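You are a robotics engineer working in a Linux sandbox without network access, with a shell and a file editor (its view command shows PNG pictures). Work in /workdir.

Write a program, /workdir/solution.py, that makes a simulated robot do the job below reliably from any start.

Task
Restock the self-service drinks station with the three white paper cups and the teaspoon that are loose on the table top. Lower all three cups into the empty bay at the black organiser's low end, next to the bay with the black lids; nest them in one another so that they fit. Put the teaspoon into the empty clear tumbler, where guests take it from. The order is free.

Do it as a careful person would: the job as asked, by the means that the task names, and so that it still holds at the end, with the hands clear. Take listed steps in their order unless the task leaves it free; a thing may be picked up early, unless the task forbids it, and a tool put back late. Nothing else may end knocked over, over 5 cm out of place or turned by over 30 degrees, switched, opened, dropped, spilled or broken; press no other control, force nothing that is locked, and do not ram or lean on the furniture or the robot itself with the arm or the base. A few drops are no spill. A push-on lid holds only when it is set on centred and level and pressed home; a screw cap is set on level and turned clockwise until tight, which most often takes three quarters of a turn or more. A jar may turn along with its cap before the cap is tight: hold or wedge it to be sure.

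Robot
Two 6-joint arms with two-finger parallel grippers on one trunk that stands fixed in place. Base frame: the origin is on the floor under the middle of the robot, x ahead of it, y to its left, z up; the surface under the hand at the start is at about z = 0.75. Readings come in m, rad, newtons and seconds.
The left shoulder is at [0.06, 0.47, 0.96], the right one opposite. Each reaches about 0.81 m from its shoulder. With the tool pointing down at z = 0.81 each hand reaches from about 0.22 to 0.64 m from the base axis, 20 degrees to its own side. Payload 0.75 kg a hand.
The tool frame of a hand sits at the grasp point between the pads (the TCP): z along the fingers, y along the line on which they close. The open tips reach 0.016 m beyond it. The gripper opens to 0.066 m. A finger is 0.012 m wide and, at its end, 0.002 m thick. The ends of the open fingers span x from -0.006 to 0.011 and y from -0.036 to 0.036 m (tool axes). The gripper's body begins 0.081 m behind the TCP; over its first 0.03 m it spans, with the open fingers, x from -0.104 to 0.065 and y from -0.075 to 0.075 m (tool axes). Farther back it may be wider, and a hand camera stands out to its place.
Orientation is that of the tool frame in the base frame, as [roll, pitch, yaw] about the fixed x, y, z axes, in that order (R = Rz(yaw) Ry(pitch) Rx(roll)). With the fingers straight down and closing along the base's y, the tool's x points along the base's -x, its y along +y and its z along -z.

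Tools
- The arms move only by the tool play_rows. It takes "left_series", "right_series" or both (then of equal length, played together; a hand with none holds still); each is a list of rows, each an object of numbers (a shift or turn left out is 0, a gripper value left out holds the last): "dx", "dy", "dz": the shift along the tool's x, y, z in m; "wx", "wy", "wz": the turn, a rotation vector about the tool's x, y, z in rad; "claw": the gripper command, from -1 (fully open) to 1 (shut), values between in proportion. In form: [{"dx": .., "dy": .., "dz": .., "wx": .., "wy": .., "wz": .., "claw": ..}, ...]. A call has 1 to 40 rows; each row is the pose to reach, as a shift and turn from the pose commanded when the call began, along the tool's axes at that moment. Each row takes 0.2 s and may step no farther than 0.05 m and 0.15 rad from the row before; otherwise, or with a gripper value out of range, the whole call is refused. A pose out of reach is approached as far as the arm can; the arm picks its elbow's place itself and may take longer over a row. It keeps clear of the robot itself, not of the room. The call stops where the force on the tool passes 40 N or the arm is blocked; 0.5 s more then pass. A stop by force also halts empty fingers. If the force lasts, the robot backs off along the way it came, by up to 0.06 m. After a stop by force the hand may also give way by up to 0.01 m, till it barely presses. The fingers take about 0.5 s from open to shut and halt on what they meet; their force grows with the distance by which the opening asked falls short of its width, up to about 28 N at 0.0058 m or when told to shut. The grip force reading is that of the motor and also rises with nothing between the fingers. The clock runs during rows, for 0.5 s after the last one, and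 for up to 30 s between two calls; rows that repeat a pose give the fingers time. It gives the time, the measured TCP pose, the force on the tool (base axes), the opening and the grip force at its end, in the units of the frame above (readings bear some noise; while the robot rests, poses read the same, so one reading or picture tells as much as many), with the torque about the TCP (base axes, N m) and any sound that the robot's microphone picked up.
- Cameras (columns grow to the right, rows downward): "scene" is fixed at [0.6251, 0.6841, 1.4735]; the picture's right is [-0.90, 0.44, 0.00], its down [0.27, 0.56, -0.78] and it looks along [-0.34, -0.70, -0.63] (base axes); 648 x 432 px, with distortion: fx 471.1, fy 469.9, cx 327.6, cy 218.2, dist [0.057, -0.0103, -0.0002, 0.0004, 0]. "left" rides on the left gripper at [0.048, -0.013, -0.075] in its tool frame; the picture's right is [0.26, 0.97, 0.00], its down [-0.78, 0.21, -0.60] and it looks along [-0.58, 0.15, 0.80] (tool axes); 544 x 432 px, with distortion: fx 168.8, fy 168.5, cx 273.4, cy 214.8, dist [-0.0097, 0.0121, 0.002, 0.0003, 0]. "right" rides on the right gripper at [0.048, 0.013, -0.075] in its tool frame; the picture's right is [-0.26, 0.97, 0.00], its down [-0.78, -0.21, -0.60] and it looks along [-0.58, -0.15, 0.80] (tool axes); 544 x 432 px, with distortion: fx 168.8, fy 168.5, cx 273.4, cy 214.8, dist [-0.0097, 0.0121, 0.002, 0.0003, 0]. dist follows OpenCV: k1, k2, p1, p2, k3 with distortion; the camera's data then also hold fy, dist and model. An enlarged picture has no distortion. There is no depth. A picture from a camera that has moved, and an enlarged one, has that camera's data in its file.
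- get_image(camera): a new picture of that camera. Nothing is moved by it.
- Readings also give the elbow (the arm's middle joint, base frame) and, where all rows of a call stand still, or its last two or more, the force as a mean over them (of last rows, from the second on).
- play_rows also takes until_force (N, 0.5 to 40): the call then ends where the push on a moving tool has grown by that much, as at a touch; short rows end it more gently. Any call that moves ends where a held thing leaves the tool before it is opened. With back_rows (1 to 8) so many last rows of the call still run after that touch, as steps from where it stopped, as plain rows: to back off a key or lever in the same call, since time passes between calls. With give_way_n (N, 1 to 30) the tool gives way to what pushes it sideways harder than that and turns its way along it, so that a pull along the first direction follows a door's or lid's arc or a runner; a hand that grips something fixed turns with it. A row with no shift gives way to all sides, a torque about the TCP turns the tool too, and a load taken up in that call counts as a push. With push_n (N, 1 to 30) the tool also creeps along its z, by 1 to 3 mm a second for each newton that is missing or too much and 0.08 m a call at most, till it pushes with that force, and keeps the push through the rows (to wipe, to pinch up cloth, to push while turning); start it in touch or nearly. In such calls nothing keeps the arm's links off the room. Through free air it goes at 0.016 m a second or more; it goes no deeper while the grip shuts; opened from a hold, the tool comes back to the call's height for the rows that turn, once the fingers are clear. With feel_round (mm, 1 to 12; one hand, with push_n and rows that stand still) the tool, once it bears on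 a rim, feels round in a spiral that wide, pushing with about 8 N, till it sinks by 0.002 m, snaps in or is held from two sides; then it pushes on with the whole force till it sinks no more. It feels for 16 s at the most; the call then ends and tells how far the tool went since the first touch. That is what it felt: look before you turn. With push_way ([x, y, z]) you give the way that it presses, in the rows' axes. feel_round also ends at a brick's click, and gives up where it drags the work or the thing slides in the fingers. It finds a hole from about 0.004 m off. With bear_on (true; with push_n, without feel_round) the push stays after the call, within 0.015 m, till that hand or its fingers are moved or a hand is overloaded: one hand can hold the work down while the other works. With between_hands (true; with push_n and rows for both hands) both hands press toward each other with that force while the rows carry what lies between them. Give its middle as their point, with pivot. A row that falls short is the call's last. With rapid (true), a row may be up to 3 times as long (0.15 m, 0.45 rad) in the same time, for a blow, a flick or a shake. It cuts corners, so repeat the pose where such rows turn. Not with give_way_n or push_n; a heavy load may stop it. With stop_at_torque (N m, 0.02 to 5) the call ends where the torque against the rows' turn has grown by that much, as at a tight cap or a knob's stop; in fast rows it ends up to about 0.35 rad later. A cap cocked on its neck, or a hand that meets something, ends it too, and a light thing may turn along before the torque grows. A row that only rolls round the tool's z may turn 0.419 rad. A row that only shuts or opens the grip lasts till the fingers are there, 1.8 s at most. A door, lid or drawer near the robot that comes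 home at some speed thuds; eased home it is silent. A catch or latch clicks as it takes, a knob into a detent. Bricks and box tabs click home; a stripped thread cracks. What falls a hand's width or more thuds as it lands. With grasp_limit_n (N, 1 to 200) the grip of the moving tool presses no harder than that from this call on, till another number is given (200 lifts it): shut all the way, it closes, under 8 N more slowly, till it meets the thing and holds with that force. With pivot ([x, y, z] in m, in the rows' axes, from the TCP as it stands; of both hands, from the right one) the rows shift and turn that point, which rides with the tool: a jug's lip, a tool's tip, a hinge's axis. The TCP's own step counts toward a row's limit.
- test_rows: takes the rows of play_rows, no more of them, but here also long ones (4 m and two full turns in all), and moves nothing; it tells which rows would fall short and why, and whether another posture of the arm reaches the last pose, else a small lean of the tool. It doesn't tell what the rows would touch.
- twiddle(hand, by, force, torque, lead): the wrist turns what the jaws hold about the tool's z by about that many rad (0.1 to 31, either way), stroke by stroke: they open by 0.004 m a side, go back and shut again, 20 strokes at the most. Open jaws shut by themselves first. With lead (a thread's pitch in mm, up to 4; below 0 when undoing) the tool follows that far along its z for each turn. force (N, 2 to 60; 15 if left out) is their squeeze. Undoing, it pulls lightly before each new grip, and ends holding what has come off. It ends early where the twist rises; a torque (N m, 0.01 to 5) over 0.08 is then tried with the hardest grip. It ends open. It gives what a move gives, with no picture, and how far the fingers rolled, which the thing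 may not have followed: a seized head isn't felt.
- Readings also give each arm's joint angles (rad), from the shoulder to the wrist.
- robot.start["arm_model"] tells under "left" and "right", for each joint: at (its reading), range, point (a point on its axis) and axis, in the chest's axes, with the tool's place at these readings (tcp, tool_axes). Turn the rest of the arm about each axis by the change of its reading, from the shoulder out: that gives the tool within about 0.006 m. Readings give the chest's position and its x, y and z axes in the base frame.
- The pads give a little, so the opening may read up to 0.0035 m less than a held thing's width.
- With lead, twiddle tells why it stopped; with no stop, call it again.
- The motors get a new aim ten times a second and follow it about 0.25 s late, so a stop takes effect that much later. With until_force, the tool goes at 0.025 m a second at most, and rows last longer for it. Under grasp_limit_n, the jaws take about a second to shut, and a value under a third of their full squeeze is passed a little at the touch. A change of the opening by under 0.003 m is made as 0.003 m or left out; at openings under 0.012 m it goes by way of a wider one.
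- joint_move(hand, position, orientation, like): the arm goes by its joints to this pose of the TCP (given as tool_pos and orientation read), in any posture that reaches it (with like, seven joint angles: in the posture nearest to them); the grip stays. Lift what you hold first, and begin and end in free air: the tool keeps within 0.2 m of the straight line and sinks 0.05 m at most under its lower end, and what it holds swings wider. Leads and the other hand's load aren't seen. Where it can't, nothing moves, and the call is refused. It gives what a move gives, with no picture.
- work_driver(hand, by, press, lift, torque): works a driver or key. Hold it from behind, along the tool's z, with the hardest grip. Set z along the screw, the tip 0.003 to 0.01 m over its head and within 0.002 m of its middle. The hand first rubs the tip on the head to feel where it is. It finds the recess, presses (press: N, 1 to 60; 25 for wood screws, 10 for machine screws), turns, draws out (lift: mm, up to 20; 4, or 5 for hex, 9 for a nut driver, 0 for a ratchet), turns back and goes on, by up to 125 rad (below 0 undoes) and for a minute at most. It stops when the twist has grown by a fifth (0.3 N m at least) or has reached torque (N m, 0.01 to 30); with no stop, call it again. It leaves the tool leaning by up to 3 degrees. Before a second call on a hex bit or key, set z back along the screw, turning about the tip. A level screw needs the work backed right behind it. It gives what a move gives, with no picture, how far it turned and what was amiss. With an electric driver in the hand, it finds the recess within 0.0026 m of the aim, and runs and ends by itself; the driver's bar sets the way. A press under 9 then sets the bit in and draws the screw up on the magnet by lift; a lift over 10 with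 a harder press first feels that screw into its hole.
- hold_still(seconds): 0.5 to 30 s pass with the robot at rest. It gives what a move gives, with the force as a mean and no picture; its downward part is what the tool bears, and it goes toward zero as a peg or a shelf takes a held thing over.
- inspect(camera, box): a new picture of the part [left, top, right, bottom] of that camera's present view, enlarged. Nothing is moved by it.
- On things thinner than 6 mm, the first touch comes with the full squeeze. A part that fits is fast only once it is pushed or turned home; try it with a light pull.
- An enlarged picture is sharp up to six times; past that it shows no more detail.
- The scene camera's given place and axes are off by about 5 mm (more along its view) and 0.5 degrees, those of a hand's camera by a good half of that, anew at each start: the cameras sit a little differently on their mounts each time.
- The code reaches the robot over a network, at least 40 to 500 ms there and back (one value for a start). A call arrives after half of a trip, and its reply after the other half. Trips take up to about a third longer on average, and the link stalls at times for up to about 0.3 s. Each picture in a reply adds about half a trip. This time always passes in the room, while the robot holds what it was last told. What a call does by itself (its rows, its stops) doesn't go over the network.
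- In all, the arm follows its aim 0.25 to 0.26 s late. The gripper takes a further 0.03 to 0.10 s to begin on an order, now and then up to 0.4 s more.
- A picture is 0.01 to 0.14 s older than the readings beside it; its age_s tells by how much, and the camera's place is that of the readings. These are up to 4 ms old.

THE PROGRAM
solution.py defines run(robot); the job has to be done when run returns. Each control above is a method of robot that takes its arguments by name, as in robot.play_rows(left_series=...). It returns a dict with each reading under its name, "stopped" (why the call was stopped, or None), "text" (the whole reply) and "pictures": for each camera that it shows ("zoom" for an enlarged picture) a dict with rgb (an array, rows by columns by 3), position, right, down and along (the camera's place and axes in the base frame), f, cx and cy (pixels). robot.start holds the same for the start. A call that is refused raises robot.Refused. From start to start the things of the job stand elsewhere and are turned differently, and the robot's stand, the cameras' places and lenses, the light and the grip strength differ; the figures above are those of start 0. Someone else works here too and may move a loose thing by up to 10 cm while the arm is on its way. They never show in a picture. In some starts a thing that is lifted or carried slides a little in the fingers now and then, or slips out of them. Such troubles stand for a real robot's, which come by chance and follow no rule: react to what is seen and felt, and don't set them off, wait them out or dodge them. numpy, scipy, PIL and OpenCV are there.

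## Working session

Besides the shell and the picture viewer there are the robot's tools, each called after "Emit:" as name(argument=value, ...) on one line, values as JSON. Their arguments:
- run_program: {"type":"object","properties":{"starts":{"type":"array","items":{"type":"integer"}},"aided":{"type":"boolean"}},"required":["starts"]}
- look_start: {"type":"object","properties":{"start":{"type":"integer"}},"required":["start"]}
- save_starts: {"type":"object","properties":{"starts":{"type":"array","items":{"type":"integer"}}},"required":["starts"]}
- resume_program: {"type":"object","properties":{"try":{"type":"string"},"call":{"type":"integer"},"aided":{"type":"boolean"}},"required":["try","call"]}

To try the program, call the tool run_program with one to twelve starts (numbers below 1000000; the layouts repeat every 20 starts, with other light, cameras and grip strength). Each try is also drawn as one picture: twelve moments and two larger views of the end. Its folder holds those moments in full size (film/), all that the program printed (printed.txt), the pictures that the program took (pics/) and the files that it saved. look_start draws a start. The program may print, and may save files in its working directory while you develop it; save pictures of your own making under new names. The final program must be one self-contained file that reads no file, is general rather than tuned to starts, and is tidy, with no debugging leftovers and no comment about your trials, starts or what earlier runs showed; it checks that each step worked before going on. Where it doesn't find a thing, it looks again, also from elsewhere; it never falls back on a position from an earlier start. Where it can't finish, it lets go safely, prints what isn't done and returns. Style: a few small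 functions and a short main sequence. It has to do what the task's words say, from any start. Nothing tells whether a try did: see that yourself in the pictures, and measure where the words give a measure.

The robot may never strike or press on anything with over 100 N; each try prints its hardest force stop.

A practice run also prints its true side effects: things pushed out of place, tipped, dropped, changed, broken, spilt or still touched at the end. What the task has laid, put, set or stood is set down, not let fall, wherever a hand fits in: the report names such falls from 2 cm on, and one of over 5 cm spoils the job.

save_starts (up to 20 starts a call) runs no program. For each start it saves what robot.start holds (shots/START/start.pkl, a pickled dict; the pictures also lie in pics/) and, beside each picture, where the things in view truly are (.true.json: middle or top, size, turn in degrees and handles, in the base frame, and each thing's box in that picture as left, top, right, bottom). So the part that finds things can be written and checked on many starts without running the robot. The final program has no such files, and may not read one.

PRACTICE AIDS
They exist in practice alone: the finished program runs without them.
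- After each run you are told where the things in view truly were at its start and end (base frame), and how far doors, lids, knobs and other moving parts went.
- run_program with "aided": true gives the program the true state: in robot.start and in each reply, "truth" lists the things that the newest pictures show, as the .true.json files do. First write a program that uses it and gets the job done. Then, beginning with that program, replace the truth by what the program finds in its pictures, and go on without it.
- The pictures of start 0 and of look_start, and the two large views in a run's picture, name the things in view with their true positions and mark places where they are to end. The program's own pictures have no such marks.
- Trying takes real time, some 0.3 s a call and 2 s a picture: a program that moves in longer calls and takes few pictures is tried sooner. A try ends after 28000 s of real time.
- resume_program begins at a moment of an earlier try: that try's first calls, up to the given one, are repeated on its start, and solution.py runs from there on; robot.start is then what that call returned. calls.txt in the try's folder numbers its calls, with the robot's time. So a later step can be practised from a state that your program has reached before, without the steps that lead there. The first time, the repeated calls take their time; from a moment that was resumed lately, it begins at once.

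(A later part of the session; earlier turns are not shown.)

```bash
cd /workdir; ls; cat build.sh; wc -l dev/*.py; cat dev/a_core.py dev/b_fit.py
```

```text
build.sh
dev
pics
runs
shots
solution.py
start0
tmp
cd /workdir; cat dev/a_core.py dev/b_fit.py dev/b_shapes.py dev/c_robot.py dev/d_plan.py dev/e_job.py $@ > solution.py; python -c "import solution"; rm -rf __pycache__
  245 dev/a_core.py
  126 dev/b_fit.py
   66 dev/b_shapes.py
  231 dev/c_robot.py
  180 dev/d_plan.py
   63 dev/debug.py
  161 dev/e_job.py
   28 dev/exp1.py
   34 dev/exp2.py
   97 dev/exp3.py
   22 dev/exp4.py
   46 dev/exp5.py
   81 dev/lib0.py
 1380 total
from copy import copy
from functools import cached_property
from itertools import product

import cv2
import numpy as np
from scipy.ndimage import gaussian_filter1d
from scipy.optimize import least_squares
from scipy.spatial.transform import Rotation

TABLE = 0.75
UP = np.array([0.0, 0.0, 1.0])
WORK_AREA = ((0.15, 0.90), (-0.44, 0.56))
JOINTS = [0, 1, 3, 4, 5, 6]
HAND_VIEW = (90, 0, 454, 289)
CALIBRATION_POSES = [  # x, y, z, roll, lean, tip of the left hand; mirrored for the right one
    (0.36, 0.28, 1.04, 0.0, -0.4, 0.0), (0.36, 0.18, 1.02, 1.6, -0.4, 0.0), (0.36, 0.12, 1.02, 0.3, -0.1, 0.45),
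    (0.30, 0.05, 0.99, -0.6, 0.25, 0.0), (0.32, 0.10, 1.00, -2.3, -0.3, 0.0), (0.48, 0.20, 1.00, -1.2, 0.0, -0.3),
    (0.34, 0.22, 1.08, -0.8, -0.3, 0.0)]
SURVEY_POSES = [(0.30, 0.28, 1.07, -0.1), (0.42, 0.26, 1.07, 0.0), (0.50, 0.20, 1.07, 0.3), (0.34, 0.08, 1.05, 0.0)]


class Trouble(Exception):
    """A step did not work out."""


# ---------------------------------------------------------------- geometry

def unit(v):
    v = np.asarray(v, float)
    return v / np.linalg.norm(v, axis=-1, keepdims=True)


def rot(vector):
    return cv2.Rodrigues(np.asarray(vector, float))[0]


def rotvec(matrix):
    return Rotation.from_matrix(matrix[:3, :3]).as_rotvec()


def pose(axes=np.eye(3), place=(0, 0, 0)):
    frame = np.eye(4)
    frame[:3, :3], frame[:3, 3] = axes, place
    return frame


def inverse(frame):
    return pose(frame[:3, :3].T, -frame[:3, :3].T @ frame[:3, 3])


def apply(frame, points):
    return np.asarray(points) @ frame[:3, :3].T + frame[:3, 3]


def shifted(frame, by):
    return pose(frame[:3, :3], frame[:3, 3] + by)


def nudged(frame, change):
    """The frame shifted by change[:3] and turned about its own origin by change[3:]."""
    return pose(rot(change[3:]) @ frame[:3, :3], frame[:3, 3] + change[:3])


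def difference(start, goal):
    """The change that nudges start onto goal."""
    return np.r_[goal[:3, 3] - start[:3, 3], rotvec(goal[:3, :3] @ start[:3, :3].T)]


def angle_about(axis, start, goal):
    """The turn about the axis that brings one direction nearest to another."""
    return np.arctan2(axis @ np.cross(start, goal), start @ goal - (axis @ start) * (axis @ goal))


def heading(angle):
    return np.array([np.cos(angle), np.sin(angle), 0.0])


def tool_down(yaw, lean=0.0, tip=0.0):
    """Tool axes pointing down, leant towards the heading yaw and tipped about the tool's x."""
    return rot(UP * yaw) @ np.diag([-1.0, 1.0, -1.0]) @ rot([0, -lean, 0]) @ rot([tip, 0, 0])


def circle(radius, count=25, height=0.0):
    angles = np.linspace(0, 2 * np.pi, count)
    return np.c_[radius * np.cos(angles), radius * np.sin(angles), np.full(count, height)]


# ---------------------------------------------------------------- pictures

class Grid:
    """A level raster over the work area; rows run along x, columns along y."""

    def __init__(self, height, cell):
        self.cell, self.origin = cell, np.array([WORK_AREA[0][0], WORK_AREA[1][0], height])
        self.x, self.y = (np.arange(*span, cell) for span in WORK_AREA)

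    def point(self, row, column):
        return self.origin + self.cell * np.stack([row, column, 0 * row], axis=-1)


class View:
    """A picture and the camera that took it; locate() gives its place by the latest calibration."""

    def __init__(self, picture, locate):
        self.locate, self.size = locate, np.array(picture["rgb"].shape[1::-1])
        self.lens = np.array([[picture["f"], 0, picture["cx"]], [0, picture["f"], picture["cy"]], [0, 0, 1]])
        self.grey = np.sqrt(picture["rgb"].astype(np.float32) @ np.float32([0.2, 0.35, 0.45]) + 10)

    @property
    def eye(self):
        return self.locate()[:3, 3]

    @cached_property
    def slopes(self):
        """The brightness gradient, in units of its noise."""
        smooth = cv2.GaussianBlur(self.grey, (0, 0), 0.9)
        gradient = np.dstack([cv2.Sobel(smooth, -1, 1, 0), cv2.Sobel(smooth, -1, 0, 1)])
        return gradient / max(np.median(np.linalg.norm(gradient, axis=2)), 0.05)

    def project(self, points):
        """Pixels of the points; those behind the camera land far outside the picture."""
        rays = apply(inverse(self.locate()), points) @ self.lens.T
        return np.where(rays[:, 2:] > 0.005, rays[:, :2] / np.maximum(rays[:, 2:], 0.005), -1e4)

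    def shows(self, pixels, margin=1):
        return ((pixels >= margin) & (pixels <= self.size - 1 - margin)).all(axis=-1)

    def from_above(self, grid):
        """The picture redrawn on the grid, and where that is valid and not too oblique."""
        camera, eye = self.locate(), self.eye
        plane = np.c_[[0, grid.cell, 0], [grid.cell, 0, 0], grid.origin - eye]
        drawn = cv2.warpPerspective(self.grey, self.lens @ camera[:3, :3].T @ plane, (len(grid.y), len(grid.x)),
                                    flags=cv2.INTER_LINEAR | cv2.WARP_INVERSE_MAP, borderValue=-1e4)
        near = np.hypot(grid.x[:, None] - eye[0], grid.y - eye[1]) < 2 * (eye[2] - grid.origin[2])
        return np.maximum(drawn, 3), cv2.erode(((drawn > 0) & near).astype(np.uint8), np.ones((9, 9)))


def camera_pose(picture):
    axes = np.array([picture["right"], picture["down"], picture["along"]], float).T
    return pose(Rotation.from_matrix(axes).as_matrix(), picture["position"])


def on_table(camera, rays):
    """Where rays, given in the camera's axes, meet the table."""
    rays = rays @ camera[:3, :3].T
    return camera[:3, 3] + rays * ((TABLE - camera[2, 3]) / rays[:, 2])[:, None]


def texture(view, grid):
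    """The fine pattern of the table top, whatever the light; zero where the view has none."""
    grey, valid = view.from_above(grid)
    sharp, soft = (cv2.GaussianBlur(np.log(grey), (0, 0), blur / grid.cell) for blur in (0.0015, 0.006))
    return np.tanh((sharp - soft) / 0.015) * valid


def merged(layers):
    """The mean of layers that are zero where they have no data."""
    return np.sum(layers, axis=0) / np.maximum(np.count_nonzero(layers, axis=0), 1).astype(np.float32)


def peak_offset(before, at, after):
    return 0.5 * (before - after) / np.minimum(before + after - 2 * at, -1e-9)


def match_texture(seen, reference, grid, reach):
    """Pairs of grid points at which patches of the two patterns agree, outliers dropped."""
    half, reach = round(0.02 / grid.cell), round(reach / grid.cell)
    padded, pairs = np.pad(reference, reach), []
    for i in range(half, seen.shape[0] - half, half):
        for j in range(half, seen.shape[1] - half, half):
            patch = seen[i - half:i + half + 1, j - half:j + half + 1]
            if (patch == 0).mean() > 0.05:
                continue
            window = padded[i - half:i + half + 1 + 2 * reach, j - half:j + half + 1 + 2 * reach]
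            fit = cv2.matchTemplate(window, patch, cv2.TM_CCOEFF_NORMED)
            a, b = np.unravel_index(fit.argmax(), fit.shape)
            if fit[a, b] > 0.5 and 0 < a < 2 * reach and 0 < b < 2 * reach:
                pairs.append([i, j, i + a - reach + peak_offset(*fit[a - 1:a + 2, b]),
                              j + b - reach + peak_offset(*fit[a, b - 1:b + 2])])
    pairs = np.array(pairs, float).reshape(-1, 4)
    keep = np.zeros(len(pairs), bool)
    if len(pairs) >= 15:
        keep = cv2.findHomography(pairs[:, :2], pairs[:, 2:], cv2.RANSAC, 1.2, maxIters=5000)[1].ravel() > 0
    pairs = pairs[keep] if keep.sum() >= 15 else pairs[:0]
    return grid.point(*pairs[:, :2].T), grid.point(*pairs[:, 2:].T)


# ---------------------------------------------------------------- kinematics

class Chain:
    """The joints of one arm as the robot describes them."""

    def __init__(self, model, chest):
        self.zero, self.limits = np.array(model["at"])[JOINTS], np.array(model["range"])[JOINTS]
        self.points, self.axes = np.array(model["point"])[JOINTS] + chest, unit(np.array(model["axis"])[JOINTS])
        axes = Rotation.from_matrix(np.array(model["tool_axes"]).T).as_matrix()
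        self.tool = pose(axes, np.array(model["tcp"]) + chest)

    def links(self, angles):
        """The tool's pose, and a point on each joint's axis and that axis."""
        frame, points, axes = np.eye(4), [], []
        for point, axis, turn in zip(self.points, self.axes, angles - self.zero):
            points.append(apply(frame, point))
            axes.append(frame[:3, :3] @ axis)
            turned = rot(axis * turn)
            frame = frame @ pose(turned, point - turned @ point)
        return frame @ self.tool, np.array(points), np.array(axes)

    def forward(self, angles):
        return self.links(angles)[0]

    def solve(self, goal, angles):
        """The joint angles next to the given ones that put the tool at the goal, or None."""
        for _ in range(30):
            tool, points, axes = self.links(angles)
            error = difference(tool, goal)
            if np.abs(error).max() < 2e-5:
                return angles
            jacobian = np.c_[np.cross(axes, tool[:3, 3] - points), axes].T
            step = np.linalg.solve(jacobian.T @ jacobian + 1e-6 * np.eye(6), jacobian.T @ error)
            angles = angles + step * min(1, 0.5 / np.abs(step).max())
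        return None

    def rough_solution(self, goal):
        """Joint angles for the goal in closed form, elbow up and wrist bent forward; None if out of reach."""
        shoulder, elbow, wrist = self.points[[1, 2, 4]]
        target = apply(goal @ inverse(self.tool), wrist) - shoulder
        upper, lower, far = map(np.linalg.norm, (elbow - shoulder, wrist - elbow, target))
        if far > upper + lower:
            return None
        bend = np.arccos((far ** 2 - upper ** 2 - lower ** 2) / (2 * upper * lower))
        turns = np.zeros(6)
        turns[2] = bend - angle_about(self.axes[2], elbow - shoulder, wrist - elbow)
        turns[0] = angle_about(self.axes[0], wrist - shoulder, target)
        _, points, axes = self.links(self.zero + turns)
        turns[1] = angle_about(axes[1], points[4] - shoulder, target)
        _, _, axes = self.links(self.zero + turns)
        last = goal[:3, :3] @ self.tool[:3, :3].T @ self.axes[5]
        turns[3] = angle_about(axes[3], axes[5], last)
        _, _, axes = self.links(self.zero + turns)
        turns[4] = angle_about(axes[4], axes[5], last)
        tool, _, axes = self.links(self.zero + turns)
        turns[5] = angle_about(axes[5], tool[:3, 0], goal[:3, 0])
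        return (self.zero + turns + np.pi) % (2 * np.pi) - np.pi


# ---------------------------------------------------------------- finding outlines in pictures
#
# A shape is a function of the eye's place in the thing's own frame. It gives the outline seen from there,
# as rows of: point, direction, half width (of a band; 0 for an edge), shade (1 light band, -1 dark, 0 either).

STEP = 0.0002


def wire(path, half_width=0.0, shade=0, gap=0.004):
    """Outline rows along a broken line."""
    rows = []
    for start, end in zip(np.array(path[:-1], float), np.array(path[1:], float)):
        count = max(1, round(np.linalg.norm(end - start) / gap))
        rows += [[*(start + (i + 0.5) / count * (end - start)), *unit(end - start), half_width, shade]
                 for i in range(count)]
    return np.array(rows)


def carried(frame, outline):
    return np.c_[apply(frame, outline[:, :3]), outline[:, 3:6] @ frame[:3, :3].T, outline[:, 6:]]


def edge_table(view, shape, frame, reach):
    """Which points of the outline are in view; for those, how well an edge fits at each step across the
    outline, and how a shift and turn of the thing move them across it."""
    outline = carried(frame, shape(apply(inverse(frame), view.eye)))
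    seen = view.shows(view.project(outline[:, :3]), 3)
    points, along, half_width, shade = np.split(outline[seen], [3, 6, 7], axis=1)
    pixels = view.project(points)
    jacobian = np.stack([view.project(points + 1e-4 * axis) - pixels for axis in np.eye(3)], axis=-1) / 1e-4
    tangent = unit(np.einsum("nij,nj->ni", jacobian, along))
    normal = tangent[:, ::-1] * [1, -1]
    across = np.einsum("ni,nij->nj", normal, jacobian)
    scale = np.linalg.norm(across, axis=1, keepdims=True)
    steps = np.arange(-round(reach / STEP), round(reach / STEP) + 1) * STEP
    table = np.zeros((len(points), len(steps)))
    for side in (-1, 1) if seen.any() else ():
        places = pixels[:, None] + ((steps + side * half_width) * scale)[..., None] * normal[:, None]
        gradient = cv2.remap(view.slopes, places.astype(np.float32), None, cv2.INTER_CUBIC)
        rise = -side * np.einsum("nmi,ni->nm", gradient, normal)
        stray = np.abs(np.einsum("nmi,ni->nm", gradient, tangent))
        table += 0.5 * np.log1p(np.maximum(np.abs(rise) * np.where(rise * shade < 0, 0.4, 1) - stray, 0) / 2)
    across = across / scale @ frame[:3, :3]
    return seen, table, np.c_[across, np.cross(apply(inverse(frame), points), across)]


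def best_change(table, slope, spread):
    """The shift and turn that put most of the outline on edges, by a narrowing random search."""
    random = np.random.default_rng(0)
    mean, scatter = np.zeros(6), np.eye(6)
    rows, last = np.arange(len(table)), table.shape[1] - 1
    for _ in range(6 + 2 * np.count_nonzero(spread)):
        trials = random.multivariate_normal(mean, scatter, 400)
        places = (trials * spread) @ slope.T / STEP + last / 2
        soft = gaussian_filter1d(table, max(0.12 * places.std(axis=0).mean(), 0.5), axis=1, mode="nearest")
        low = np.clip(places.astype(int), 0, last - 1)
        part = np.clip(places - low, 0, 1)
        score = (soft[rows, low] * (1 - part) + soft[rows, low + 1] * part).sum(axis=1)
        best = trials[np.argsort(score - 0.2 * (trials ** 2).sum(axis=1))[-30:]]
        mean, scatter = best.mean(axis=0), 0.15 * scatter + np.cov(best.T)
    return mean * spread


def fit(views, shape, frame, spread, reach=0.012):
    """The pose near the frame at which the shape fits the pictures best. The spread tells how far it may
    shift along and turn about its own axes."""
    for share in (1, 0.3) if views else ():
        _, table, slope = map(np.concatenate, zip(*(edge_table(view, shape, frame, share * reach) for view in views)))
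        if len(table) >= 12:
            frame = frame @ nudged(np.eye(4), best_change(table, slope, share * np.array(spread)))
    return frame


def support(views, shape, frame):
    """The share of the outline that lies on clear edges, for each viewpoint, best first."""
    hits = {}
    for view in views:
        seen, table, _ = edge_table(view, shape, frame, 0.0014)
        seen[seen] = table[:, 1:-1].max(axis=1) > np.maximum(table[:, [0, -1]].max(axis=1), 0.8)
        hits[tuple(view.eye)] = hits.get(tuple(view.eye), False) | seen
    return np.array(sorted([hit.mean() for hit in hits.values()] + [0, 0, 0], reverse=True))


def edge_maps(views, height, cell, directions):
    """How clearly the views together show an edge of each direction at each cell of a level plane."""
    grid, field, count = Grid(height, cell / 2), 0, 0
    for view in views:
        grey, valid = view.from_above(grid)
        grey = cv2.GaussianBlur(grey, (0, 0), 0.8)
        gradient = cv2.Sobel(grey, -1, 0, 1) + 1j * cv2.Sobel(grey, -1, 1, 0)
        field, count = field - valid * gradient ** 2 / (np.abs(gradient) ** 2 + 0.5), count + valid
    field = field / np.sqrt(count + np.float32(1))
    real, imaginary = (cv2.GaussianBlur(part, (0, 0), 1.5)[::2, ::2] for part in (field.real, field.imag))
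    return [np.maximum(real * float(np.cos(angle)) + imaginary * float(np.sin(angle)), 0)
            for angle in np.arange(directions) * 2 * np.pi / directions]


def search(views, shape, height, turns, cell, count):
    """Level poses at that height, anywhere in the work area, at which the shape may be; likeliest first."""
    outline, directions = shape(UP), 12
    outline = outline[np.abs(outline[:, 5]) < 0.5]
    layers = np.round(outline[:, 2] / (2 * cell)).astype(int)
    pad = int(np.linalg.norm(outline[:, :2], axis=1).max() / cell) + 2
    maps = {layer: np.pad(edge_maps(views, height + 2 * cell * layer, cell, directions),
                          [(0, 0), (pad, pad), (pad, pad)]) for layer in set(layers)}
    rows, columns = np.array(maps[layers[0]].shape[1:]) - 2 * pad
    best, best_yaw = np.zeros((2, rows, columns))
    for yaw in np.arange(turns) * 2 * np.pi / turns:
        turned, score = carried(pose(rot(UP * yaw)), outline), np.zeros((rows, columns), np.float32)
        ways = np.round(np.arctan2(turned[:, 4], turned[:, 3]) / np.pi * directions).astype(int) % directions
        for layer, way, (i, j) in zip(layers, ways, np.round(turned[:, :2] / cell).astype(int) + pad):
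            score += maps[layer][way, i:i + rows, j:j + columns]
        best_yaw[score > best], best = yaw, np.maximum(score, best)
    peaks = np.argwhere(best == cv2.dilate(best, np.ones((9, 9))))
    peaks = peaks[np.argsort(-best[tuple(peaks.T)])[:count]]
    return [pose(rot(UP * best_yaw[i, j]), Grid(height, cell).point(i, j)) for i, j in peaks]


def find(views, shape, heights, turns=1, cell=0.002, count=5, lift=0.0):
    """Likely poses of a level thing, each with its support from the three best viewpoints; best first."""
    spread = [cell, cell, lift, 0, 0, np.pi / turns if turns > 1 else 0]
    frames = [fit(views, shape, frame, spread) for height in heights
              for frame in search(views, shape, height, turns, cell, count)]
    return sorted(((support(views, shape, frame)[:3].mean(), frame) for frame in frames), key=lambda found: -found[0])
```

```bash
cd /workdir; cat dev/b_shapes.py
```

```text
# ---------------------------------------------------------------- the shapes of the things

CUP_RIM, CUP_BASE, CUP_HEIGHT, NEST_STEP = 0.0435, 0.0288, 0.129, 0.016
CUP_TAPER = (CUP_RIM + 0.0005 - CUP_BASE) / CUP_HEIGHT
CUP_ON_SIDE = pose(rot([0, np.pi / 2 - 0.125, 0]), [0, 0, 0.0445])
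TUMBLER_RIM, TUMBLER_HEIGHT, TUMBLER_FLOOR = 0.039, 0.091, 0.015
BAYS, BAY_FLOOR = np.array([[0.055, 0.056, 0.0], [0.055, -0.070, 0.0]]), 0.003
SPOON_TIP = np.array([0.069, 0.0, 0.010])


def ring(radius, half_width, shade):
    """The shape of a round rim about the origin."""
    outline = wire(circle(radius, 73), half_width, shade, gap=1)
    return lambda eye: outline


cup_rim, tumbler_rim, lid_rim = ring(CUP_RIM, 0.0012, 1), ring(TUMBLER_RIM, 0.0011, -1), ring(0.0475, 0, 0)


def cup(eye):
    """A cup with its origin in the middle of its rim: the rim and, seen from outside, the sides and the foot."""
    top = CUP_BASE + CUP_TAPER * CUP_HEIGHT
    cosine = (top + CUP_TAPER * eye[2]) / max(np.hypot(eye[0], eye[1]), 1e-6)
    if abs(cosine) > 0.95:
        return cup_rim(eye)
    angles = np.arctan2(eye[1], eye[0]) + np.linspace(-1, 1, 17) * np.arccos(cosine)
    foot = [CUP_BASE * heading(angle) - CUP_HEIGHT * UP for angle in angles]
    first, last = ((top - 0.01 * CUP_TAPER) * heading(angle) - 0.01 * UP for angle in angles[[0, -1]])
    return np.r_[cup_rim(eye), wire([first, *foot, last], gap=0.006)]


def fallen_cup(eye):
    """A cup on its side, with the origin on the table under its mouth and x out of the mouth."""
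    return carried(CUP_ON_SIDE, cup(apply(inverse(CUP_ON_SIDE), eye)))


def spoon_outline():
    """The teaspoon as it lies, with the origin on the table under its middle and x towards the bowl."""
    handle = np.array([[-0.070, 0.0025, 0.0025], [-0.066, 0.0046, 0.0020], [-0.060, 0.0046, 0.0012],
                       [-0.050, 0.0045, 0.0017], [-0.035, 0.0039, 0.0038], [-0.020, 0.0033, 0.0070],
                       [0.000, 0.0026, 0.0106], [0.018, 0.0021, 0.0142]])
    bowl = [[0.047 + 0.0223 * np.cos(a), 0.0145 * np.sin(a), 0.010] for a in np.linspace(-2.75, 2.75, 29)]
    return np.r_[wire([*handle[::-1], *handle * [1, -1, 1]]), wire(bowl)]


def organiser_outline():
    """The organiser's upper edge, with the origin on the table under the middle of its low end."""
    side = np.array([[0.0, 0.1265, 0.0513], [0.179, 0.1265, 0.133], [0.289, 0.1265, 0.1337]])
    return np.r_[wire([*side, *side[::-1] * [1, -1, 1]], gap=0.01),
                 wire([[0, 0.1265, 0.0545], [0, -0.1265, 0.0545]], gap=0.01)]


def finger_outline():
    """The edges of the open fingers that the hand's own camera sees, in the tool's frame."""
    inner = np.array([[-0.0139, 0.0364, -0.019], [-0.0012, 0.033, 0.016], [0.0085, 0.033, 0.016]])
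    outer = np.array([[0.0085, 0.0341, 0.016], [0.0153, 0.0498, -0.019]])
    return np.concatenate([wire(edge * [1, side, 1], gap=0.002) for edge in (inner, outer) for side in (-1, 1)])


def fixed(outline):
    return lambda eye: outline


spoon, organiser, fingers = fixed(spoon_outline()), fixed(organiser_outline()), fixed(finger_outline())
```

```bash
cd /workdir; cat dev/c_robot.py
```

```text
# ---------------------------------------------------------------- cameras and arms

class Camera:
    """One of the robot's cameras; error holds its calibration."""

    def __init__(self, robot, name):
        self.robot, self.name, self.lens = robot, name, robot.start["pictures"][name]

    def enlarged(self, box):
        picture = self.robot.inspect(camera=self.name, box=[int(side) for side in box])["pictures"]["zoom"]
        return View(picture, self.placing(picture))

    def look_at(self, points, least=1.0):
        """Pictures, enlarged at least that many times, that together show the points."""
        whole = View(self.lens, self.placing())
        size, pixels, centre = whole.size, whole.project(points), whole.lens[:2, 2]
        spread = (((pixels - centre) / self.lens["f"]) ** 2).sum(axis=1, keepdims=True)
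        pixels = centre + (pixels - centre) * (1 + self.lens["dist"][0] * np.minimum(spread, 1))
        pixels = pixels[whole.shows(pixels)]
        if len(pixels) == 0:
            return []
        low, high = np.maximum(pixels.min(axis=0) - 6, 0), np.minimum(pixels.max(axis=0) + 6, size)
        tile = size * np.clip(((high - low) / size).max(), 1 / 6, 1 / least)
        counts = np.maximum(np.ceil((high - low - 12) / (tile - 12) - 1e-6), 1)
        offsets = [(np.arange(n) - (n - 1) / 2) * (step - 12) for n, step in zip(counts, tile)]
        corners = [np.clip((low + high - tile) / 2 + [x, y], 0, size - tile) for x in offsets[0] for y in offsets[1]]
        return [self.enlarged([*corner, *(corner + tile)]) for corner in corners
                if ((pixels >= corner) & (pixels <= corner + tile)).all(axis=1).any()]


class SceneCamera(Camera):
    ERROR_SPREAD = np.array([0.006] * 3 + [0.007] * 3)

    def __init__(self, robot):
        super().__init__(robot, "scene")
        self.error, self.given = np.zeros(6), camera_pose(self.lens)

    def placing(self, picture=None):
        return lambda: nudged(self.given, self.error)

    def tiles(self):
        """Enlarged pictures that cover the work area."""
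        grid = Grid(TABLE + 0.05, 0.02)
        return self.look_at(grid.point(*np.indices((len(grid.x), len(grid.y))).reshape(2, -1)), least=2.5)


class Hand(Camera):
    """An arm with its gripper and camera. Poses are true ones: the readings corrected by the calibration
    (offsets of the joints, of the arm's foot, of the camera on its mount, and of the fingers)."""

    ERROR_SPREAD = np.r_[[0.03, 0.002, 0.002, 0.07, 0.07, 0.07], [0.01] * 3, [0.007] * 3, [0.003] * 3, [0.005] * 3]
    OPEN = 0.066

    def __init__(self, robot, name):
        super().__init__(robot, name)
        self.side = 1 if name == "left" else -1
        self.chain = Chain(robot.start["arm_model"][name], robot.start["chest position"])
        self.shoulder = self.chain.points[1]
        self.error, self.finger_offset = np.zeros(len(self.ERROR_SPREAD)), np.zeros(3)
        self.mount = inverse(self.read(robot.start)) @ camera_pose(self.lens)
        self.aim, self.aim_known = self.angles, False
        self.lags, self.ways = np.zeros((3, 6)), np.zeros(6, int)

    def read(self, reply):
        tool = pose(Rotation.from_euler("xyz", reply[self.name + "_orientation"]).as_matrix(),
                    reply[self.name + "_tool_pos"])
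        self.angles = np.array(reply[self.name + "_joint angles"])[JOINTS]
        self.angles = self.angles_for(tool)
        self.width = reply[self.name + "_width"]
        return tool

    def angles_for(self, read_tool):
        """Joint angles from a read pose, which is given more finely than they are."""
        angles = self.chain.solve(read_tool, self.angles)
        return self.angles if angles is None else angles

    def foot(self):
        return nudged(pose(place=self.shoulder), self.error[6:12]) @ pose(place=-self.shoulder)

    def flange(self, angles):
        return self.foot() @ self.chain.forward(angles + self.error[:6])

    def tool(self, angles=None):
        return self.flange(self.angles if angles is None else angles) @ pose(place=self.finger_offset)

    def placing(self, picture=None):
        if picture is not None:
            self.angles = self.angles_for(camera_pose(picture) @ inverse(self.mount))
        angles = self.angles
        return lambda: self.flange(angles) @ nudged(self.mount, self.error[12:])

    def find_fingers(self, views):
        """Finds where the fingers truly are from pictures of this hand's camera."""
        views = [copy(view) for view in views]
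        for view in views:
            view.locate = lambda: nudged(self.mount, self.error[12:])
        self.finger_offset = fit(views, fingers, np.eye(4), [0.002] * 3 + [0] * 3, reach=0.008)[:3, 3]

    def radial(self, point):
        """The heading from the shoulder to the point."""
        return np.arctan2(point[1] - self.shoulder[1], point[0] - self.shoulder[0])

    def posture(self, goal, near=None):
        """Joint angles for a pose, well clear of the limits and of the stretched and straight-wrist postures."""
        flange = inverse(self.foot()) @ goal @ pose(place=-self.finger_offset)
        seed = self.chain.rough_solution(flange) if near is None else near + self.error[:6]
        angles = None if seed is None else self.chain.solve(flange, seed)
        if angles is None:
            return None
        angles = angles - self.error[:6]
        return angles if self.freedom(angles) > 0 else None

    def freedom(self, angles):
        """How far the posture is from the nearest limit."""
        low, high = self.chain.limits.T
        return min((angles - low).min() - 0.06, (high - angles).min() - 0.06, angles[2] - 0.65, angles[4] - 0.25)

    def line(self, goal, start=None, step=0.01):
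        """Postures along the straight way to a pose, or None where the arm cannot follow it."""
        path = [self.angles if start is None else start]
        first = self.tool(path[0])
        change = difference(first, goal)
        count = int(np.ceil(max(np.linalg.norm(change[:3]) / step, np.linalg.norm(change[3:]) / (5 * step), 1)))
        for part in np.arange(1, count + 1) / count:
            path.append(self.posture(nudged(first, change * part), path[-1]))
            if path[-1] is None:
                return None
        return path[1:]

    def play(self, aims, width=None):
        """Sends joint aims as rows; a stop leaves the commanded pose only roughly known."""
        origin, rows = inverse(self.chain.forward(self.aim)), []
        for aim in aims:
            step = origin @ self.chain.forward(aim)
            rows.append(dict(zip(("dx", "dy", "dz", "wx", "wy", "wz"), map(float, np.r_[step[:3, 3], rotvec(step)]))))
            if width is not None:
                rows[-1]["claw"] = float(1 - 2 * width / self.OPEN)
        reply = self.robot.play_rows(**{self.name + "_series": rows})
        self.read(reply)
        self.aim = aims[-1]
        if reply["stopped"]:
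            self.aim, self.aim_known = self.angles + self.lags[1:].mean(axis=0), False
            self.ways[:] = 0
            raise Trouble(f"the {self.name} arm stopped: {reply['stopped']}")

    def follow(self, path, width=None):
        """Moves through postures. Each joint is aimed ahead by the lag that its friction last showed in that
        direction."""
        for first in range(0, len(path), 39):
            before, lag, aims = self.angles, self.aim - self.angles, []
            for angles in path[first:first + 39] + [path[first:first + 39][-1]]:
                moves = np.abs(angles - before) > 0.0004
                self.ways = np.where(moves, np.sign(angles - before), self.ways).astype(int)
                wanted = np.where(self.ways == 0, lag, self.lags[self.ways, range(6)])
                before, lag = np.where(moves, angles, before), lag + np.clip(wanted - lag, -0.025, 0.025)
                aims.append(angles + lag)
            self.play(aims, width)
            if self.aim_known:
                self.lags[self.ways, range(6)] = np.clip(self.aim - self.angles, -0.06, 0.06)

    def sweep(self, goal, start=None):
        """Postures evenly spaced in the joints up to the goal posture."""
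        start = self.angles if start is None else start
        count = int(np.ceil(max(np.abs(goal - start) @ [0.6, 0.6, 0.45, 0.2, 0.2, 0] / 0.025,
                                np.abs(goal - start).sum() / 0.1, 1)))
        return list(np.linspace(start, goal, count + 1)[1:])

    def jump(self, goal):
        """A move by the joints through free air, after which the commanded pose is known."""
        tool = self.chain.forward(goal)
        self.read(self.robot.joint_move(hand=self.name, position=tool[:3, 3].tolist(),
                                        orientation=Rotation.from_matrix(tool[:3, :3]).as_euler("xyz").tolist(),
                                        like=np.insert(goal, 2, 0).tolist()))
        self.aim, self.aim_known = goal, True
        self.ways[:] = 0

    def move(self, goal, step=0.01, within=np.inf):
        """Moves straight to a pose and corrects until it is within that distance of it."""
        for _ in range(4):
            path = self.line(goal, step=step)
            if path is None:
                raise Trouble(f"the {self.name} arm cannot reach a pose")
            self.follow(path)
            if np.linalg.norm(difference(self.tool(), goal)[:3]) < within:
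                return

    def grip(self, width):
        self.play([self.aim] * 4, width)


def calibrate(scene, hands):
    """Finds the errors of the arms and cameras from the table's pattern, seen by the scene camera and, in
    several postures, by each hand."""
    tiles = scene.tiles()
    views = []
    for hand in hands:
        for x, y, z, roll, lean, tip in CALIBRATION_POSES:
            place = np.array([x, hand.side * y, z])
            axes = tool_down(hand.radial(place) + hand.side * roll, lean, hand.side * tip)
            hand.follow(hand.sweep(hand.posture(pose(axes, place))))
            views.append(hand.enlarged(HAND_VIEW))
        hand.follow(hand.sweep(parked(hand)))
    cameras = [scene, *hands]
    spread = np.concatenate([camera.ERROR_SPREAD for camera in cameras])

    def misfit(errors):
        for camera, error in zip(cameras, np.split(errors, np.cumsum([len(c.error) for c in cameras]))):
            camera.error = error
        fixed = tiles[0].locate()
        gaps = np.concatenate([on_table(view.locate(), own) - on_table(fixed, other) for view, own, other in pairs])
        gaps = gaps[:, :2].ravel() / cell * (scene.given[2, 3] - TABLE) / (fixed[2, 3] - TABLE)
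        return np.r_[gaps / (1 + gaps ** 2) ** 0.25, errors / spread]

    errors = np.zeros(len(spread))
    for cell, reach in ((0.002, 0.07), (0.001, 0.006)):
        grid = Grid(TABLE, cell)
        reference, pairs = merged([texture(tile, grid) for tile in tiles]), []
        for view in views:
            own, other = match_texture(texture(view, grid), reference, grid, reach)
            pairs.append((view, apply(inverse(view.locate()), own), apply(inverse(tiles[0].locate()), other)))
        errors = least_squares(misfit, errors, x_scale=spread).x
        misfit(errors)
    for hand, own in zip(hands, np.split(np.array(views), len(hands))):
        hand.find_fingers(own)


def parked(hand):
    place = hand.shoulder + [0.15, hand.side * 0.22, 0.17]
    return hand.posture(pose(tool_down(hand.radial(place)), place))
```

```bash
cd /workdir; cat dev/d_plan.py
```

```text
# ---------------------------------------------------------------- what is on the table

class Layout:
    """The things on the table, as found in a set of pictures."""

    def __init__(self, views, with_spoon):
        best = lambda found, least: found[0][1] if found[0][0] > least else None
        self.organiser = best(find(views, organiser, [TABLE], turns=90, cell=0.004, count=3), 0.33)
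        self.tumbler = best(find(views, tumbler_rim, [TABLE + TUMBLER_HEIGHT], lift=0.001), 0.55)
        self.spoon = best(find(views, spoon, [TABLE], turns=90, count=12), 0.5) if with_spoon else None
        self.bay, self.stack, self.cups = None if self.organiser is None else self.empty_bay(views), None, []
        rims = TABLE + CUP_HEIGHT + NEST_STEP * np.arange(3)
        self.add_cups(frame for score, frame in find(views, cup_rim, rims, lift=0.003) if score > 0.6)
        if len(self.cups) + self.stacked() < 3:
            fallen = find(views, fallen_cup, [TABLE], turns=48, cell=0.004)
            self.add_cups(frame @ CUP_ON_SIDE for score, frame in fallen if score > 0.5)

    def empty_bay(self, views):
        """The floor of the bay at the low end that does not hold the lids."""
        lids = [fit(views, lid_rim, self.organiser @ pose(place=bay + 0.042 * UP), [0.005, 0.005, 0.004, 0, 0, 0])
                for bay in BAYS]
        empty = np.argmin([support(views, lid_rim, frame)[:3].mean() for frame in lids])
        return apply(self.organiser, BAYS[empty] + BAY_FLOOR * UP)

    def add_cups(self, frames):
        for frame in frames:
            if any(apart(frame, other) < 0.04 for other in self.all_cups()):
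                continue
            if self.bay is not None and apart(frame, pose(place=self.bay)) < 0.045 and frame[2, 2] > 0.9:
                self.stack = frame
            else:
                self.cups.append(frame)

    def all_cups(self):
        return self.cups + ([] if self.stack is None else [self.stack])

    def stacked(self):
        return 0 if self.stack is None else 1 + round((self.stack[2, 3] - self.bay[2] - CUP_HEIGHT) / NEST_STEP)

    def blocks(self, *leave_out):
        """Upright solids round the things and the robot's stand: frame of the top, half sizes, corner radius."""
        counts = lambda frame: frame is not None and not any(frame is other for other in leave_out)
        blocks = [(pose(place=[0, 0, 0.832]), [0.183, 1], 0)]
        if self.organiser is not None:
            blocks += [(self.organiser @ pose(place=[x, 0, top]), [0.289 - x, 0.127], 0)
                       for x, top in ((0.1445, 0.075), (0.17, 0.10), (0.195, 0.135))]
        if counts(self.tumbler):
            blocks.append((self.tumbler, [0, 0], TUMBLER_RIM + 0.002))
        for frame in filter(counts, self.all_cups()):
            for depth, radius in ((0, CUP_RIM), (0.5, 0.037), (1, CUP_BASE)):
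                middle = apply(frame, -depth * CUP_HEIGHT * UP)
                blocks.append((pose(place=middle + radius * np.hypot(*frame[:2, 2]) * UP), [0, 0], radius + 0.002))
        return blocks


def apart(frame, other):
    return np.linalg.norm(frame[:2, 3] - other[:2, 3])


def clearance(points, blocks):
    """The least distance from the points to the blocks."""
    gaps = []
    for frame, half, radius in blocks:
        local = apply(inverse(frame), points)
        beside = np.linalg.norm(np.maximum(np.abs(local[:, :2]) - half, 0), axis=1) - radius
        gaps.append(np.maximum(beside, local[:, 2]).min())
    return min(gaps)


# ---------------------------------------------------------------- choosing grips and ways

def box(x, y, z):
    """Points that fill a box."""
    axes = [np.linspace(low, high, 2 + int((high - low) / 0.03)) for low, high in (x, y, z)]
    return np.stack(np.meshgrid(*axes), axis=-1).reshape(-1, 3)


PALM = np.r_[box((-0.03, 0.022), (-0.035, 0.035), (-0.08, -0.03)), box((-0.022, 0.025), (-0.075, 0.075), (-0.11, -0.08)),
             box((0.03, 0.065), (-0.03, 0.03), (-0.09, -0.06)), box((-0.12, -0.06), (-0.03, 0.03), (-0.135, -0.085)),
             box((-0.035, 0.035), (-0.035, 0.035), (-0.24, -0.11))]
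GRIPPER = np.r_[PALM, box((-0.002, 0.009), (-0.017, 0.017), (0.0, 0.016))]
TURNS = np.arange(24) * np.pi / 12


class Cup:
    name, shape, opening, hover = "cup", staticmethod(cup), 0.028, 0.035
    body = np.r_[circle(CUP_RIM), circle(0.037, height=-CUP_HEIGHT / 2), circle(CUP_BASE, height=-CUP_HEIGHT)]
    at_rest, in_hand = [0.004, 0.004, 0.002, 0.015, 0.015, 0], [0.003, 0.003, 0.003, 0.05, 0.05, 0]

    @staticmethod
    def grips():
        """Pinches of the rim, as poses of the tool in the cup's frame, each with what speaks against it."""
        for lean, side, turn in product((0.44, 0.7, 0.95), (1, -1), TURNS):
            axes = tool_down(turn, 0, -side * 0.1) @ rot([0, -lean, 0])
            wall = 0.0427 * heading(turn - side * np.pi / 2) - 0.007 * UP
            yield pose(axes, wall - axes @ [0.003, 0, 0.008]), 0.5 * (lean - 0.44) + 0.15 * (side < 0)

    @classmethod
    def approach(cls, frame):
        return cls.hover * frame[:3, 2]

    @staticmethod
    def standing(place):
        """The poses in which a cup stands on that point."""
        return [pose(rot(UP * turn), place + CUP_HEIGHT * UP) for turn in TURNS]


class Spoon:
    name, shape, opening, hover = "teaspoon", staticmethod(spoon), 0.02, 0.03
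    body = spoon(UP)[::4, :3]
    at_rest, in_hand = [0.004, 0.004, 0, 0, 0, 0.06], [0.003, 0.002, 0.002, 0.08, 0.08, 0.04]

    @staticmethod
    def grips():
        """Pinches of the handle, the camera facing the bowl and the fingertips just clear of the table."""
        for lean, tip in product((0.45, 0.3, 0.15, 0, -0.15, -0.3), (0, -0.2, 0.2)):
            axes = tool_down(np.pi, 0, tip) @ rot([0, lean, 0])
            place = [-0.019, 0, 0.0015 + 0.005 * abs(lean) + 0.01 * abs(tip)]
            yield pose(axes, place - axes @ [0.0037, 0, 0.016]), 0.25 * abs(lean - 0.35) + 0.8 * abs(tip)

    @classmethod
    def approach(cls, frame):
        return cls.hover * UP

    @staticmethod
    def standing(place):
        """The poses in which the spoon lies on that point."""
        return [pose(rot(UP * turn), place) for turn in TURNS]

    @staticmethod
    def leaning(tumbler):
        """The poses in which the spoon stands on its bowl in the tumbler, leaning towards the rim."""
        floor = tumbler[:3, 3] - (TUMBLER_HEIGHT - TUMBLER_FLOOR) * UP
        frames = (rot(UP * turn) @ rot([0, np.pi / 2 - 0.42, 0]) for turn in TURNS)
        return [pose(axes, floor + 0.016 * heading(turn) - axes @ SPOON_TIP) for axes, turn in zip(frames, TURNS)]


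def ease(hand, tool, approach, blocks):
    """How comfortably the hand takes a pose from the approach offset; below zero if it cannot."""
    poses = (tool, shifted(tool, approach))
    if min(min(clearance(apply(each, GRIPPER), blocks), apply(each, PALM)[:, 2].min() - TABLE) for each in poses) < 0.008:
        return -np.inf
    postures = [hand.posture(each) for each in poses]
    if any(angles is None for angles in postures) or np.abs(postures[0] - postures[1]).max() > 1:
        return -np.inf
    return min(0.45, *map(hand.freedom, postures)) - 0.03 * abs(postures[0][5]) - 0.05 * abs(postures[0][3])


def best_target(hand, grip, targets, rise, blocks):
    """Of the poses that a held thing may end in, the one that the hand brings it to most easily, and how easily."""
    scores = [ease(hand, target @ grip, rise * UP, blocks) for target in targets]
    return max(scores), targets[np.argmax(scores)]


def way_up(hand, angles, points, height, blocks):
    """Postures from the given one up until all points pass that height, drawing in if the reach needs it."""
    tool = hand.tool(angles)
    rise = max(height - apply(tool, points)[:, 2].min(), 0)
    for pull in (0, 0.04, 0.08, 0.12):
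        path = hand.line(shifted(tool, rise * UP - pull * heading(hand.radial(tool[:3, 3]))), angles)
        if path and (pull == 0 or is_clear(hand, path, points, blocks, 0.008)):
            return path
    return None


def is_clear(hand, path, points, blocks, margin):
    swept = np.concatenate([apply(hand.tool(angles), points) for angles in path])
    return min(clearance(swept, blocks), swept[:, 2].min() - TABLE) > margin


def route(hand, goal, points, blocks):
    """Legs of a way to the goal posture: up, across above everything, and down."""
    ceiling = max(frame[2, 3] for frame, _, _ in blocks)
    for spare in (0.025, 0.05, 0.09):
        up, down = (way_up(hand, angles, points, ceiling + spare, blocks) for angles in (hand.angles, goal))
        if up and down and is_clear(hand, across := hand.sweep(down[-1], up[-1]), points, blocks, 0.02):
            return up, across, down[-2::-1] + [goal]
    raise Trouble(f"the {hand.name} arm finds no free way")
```

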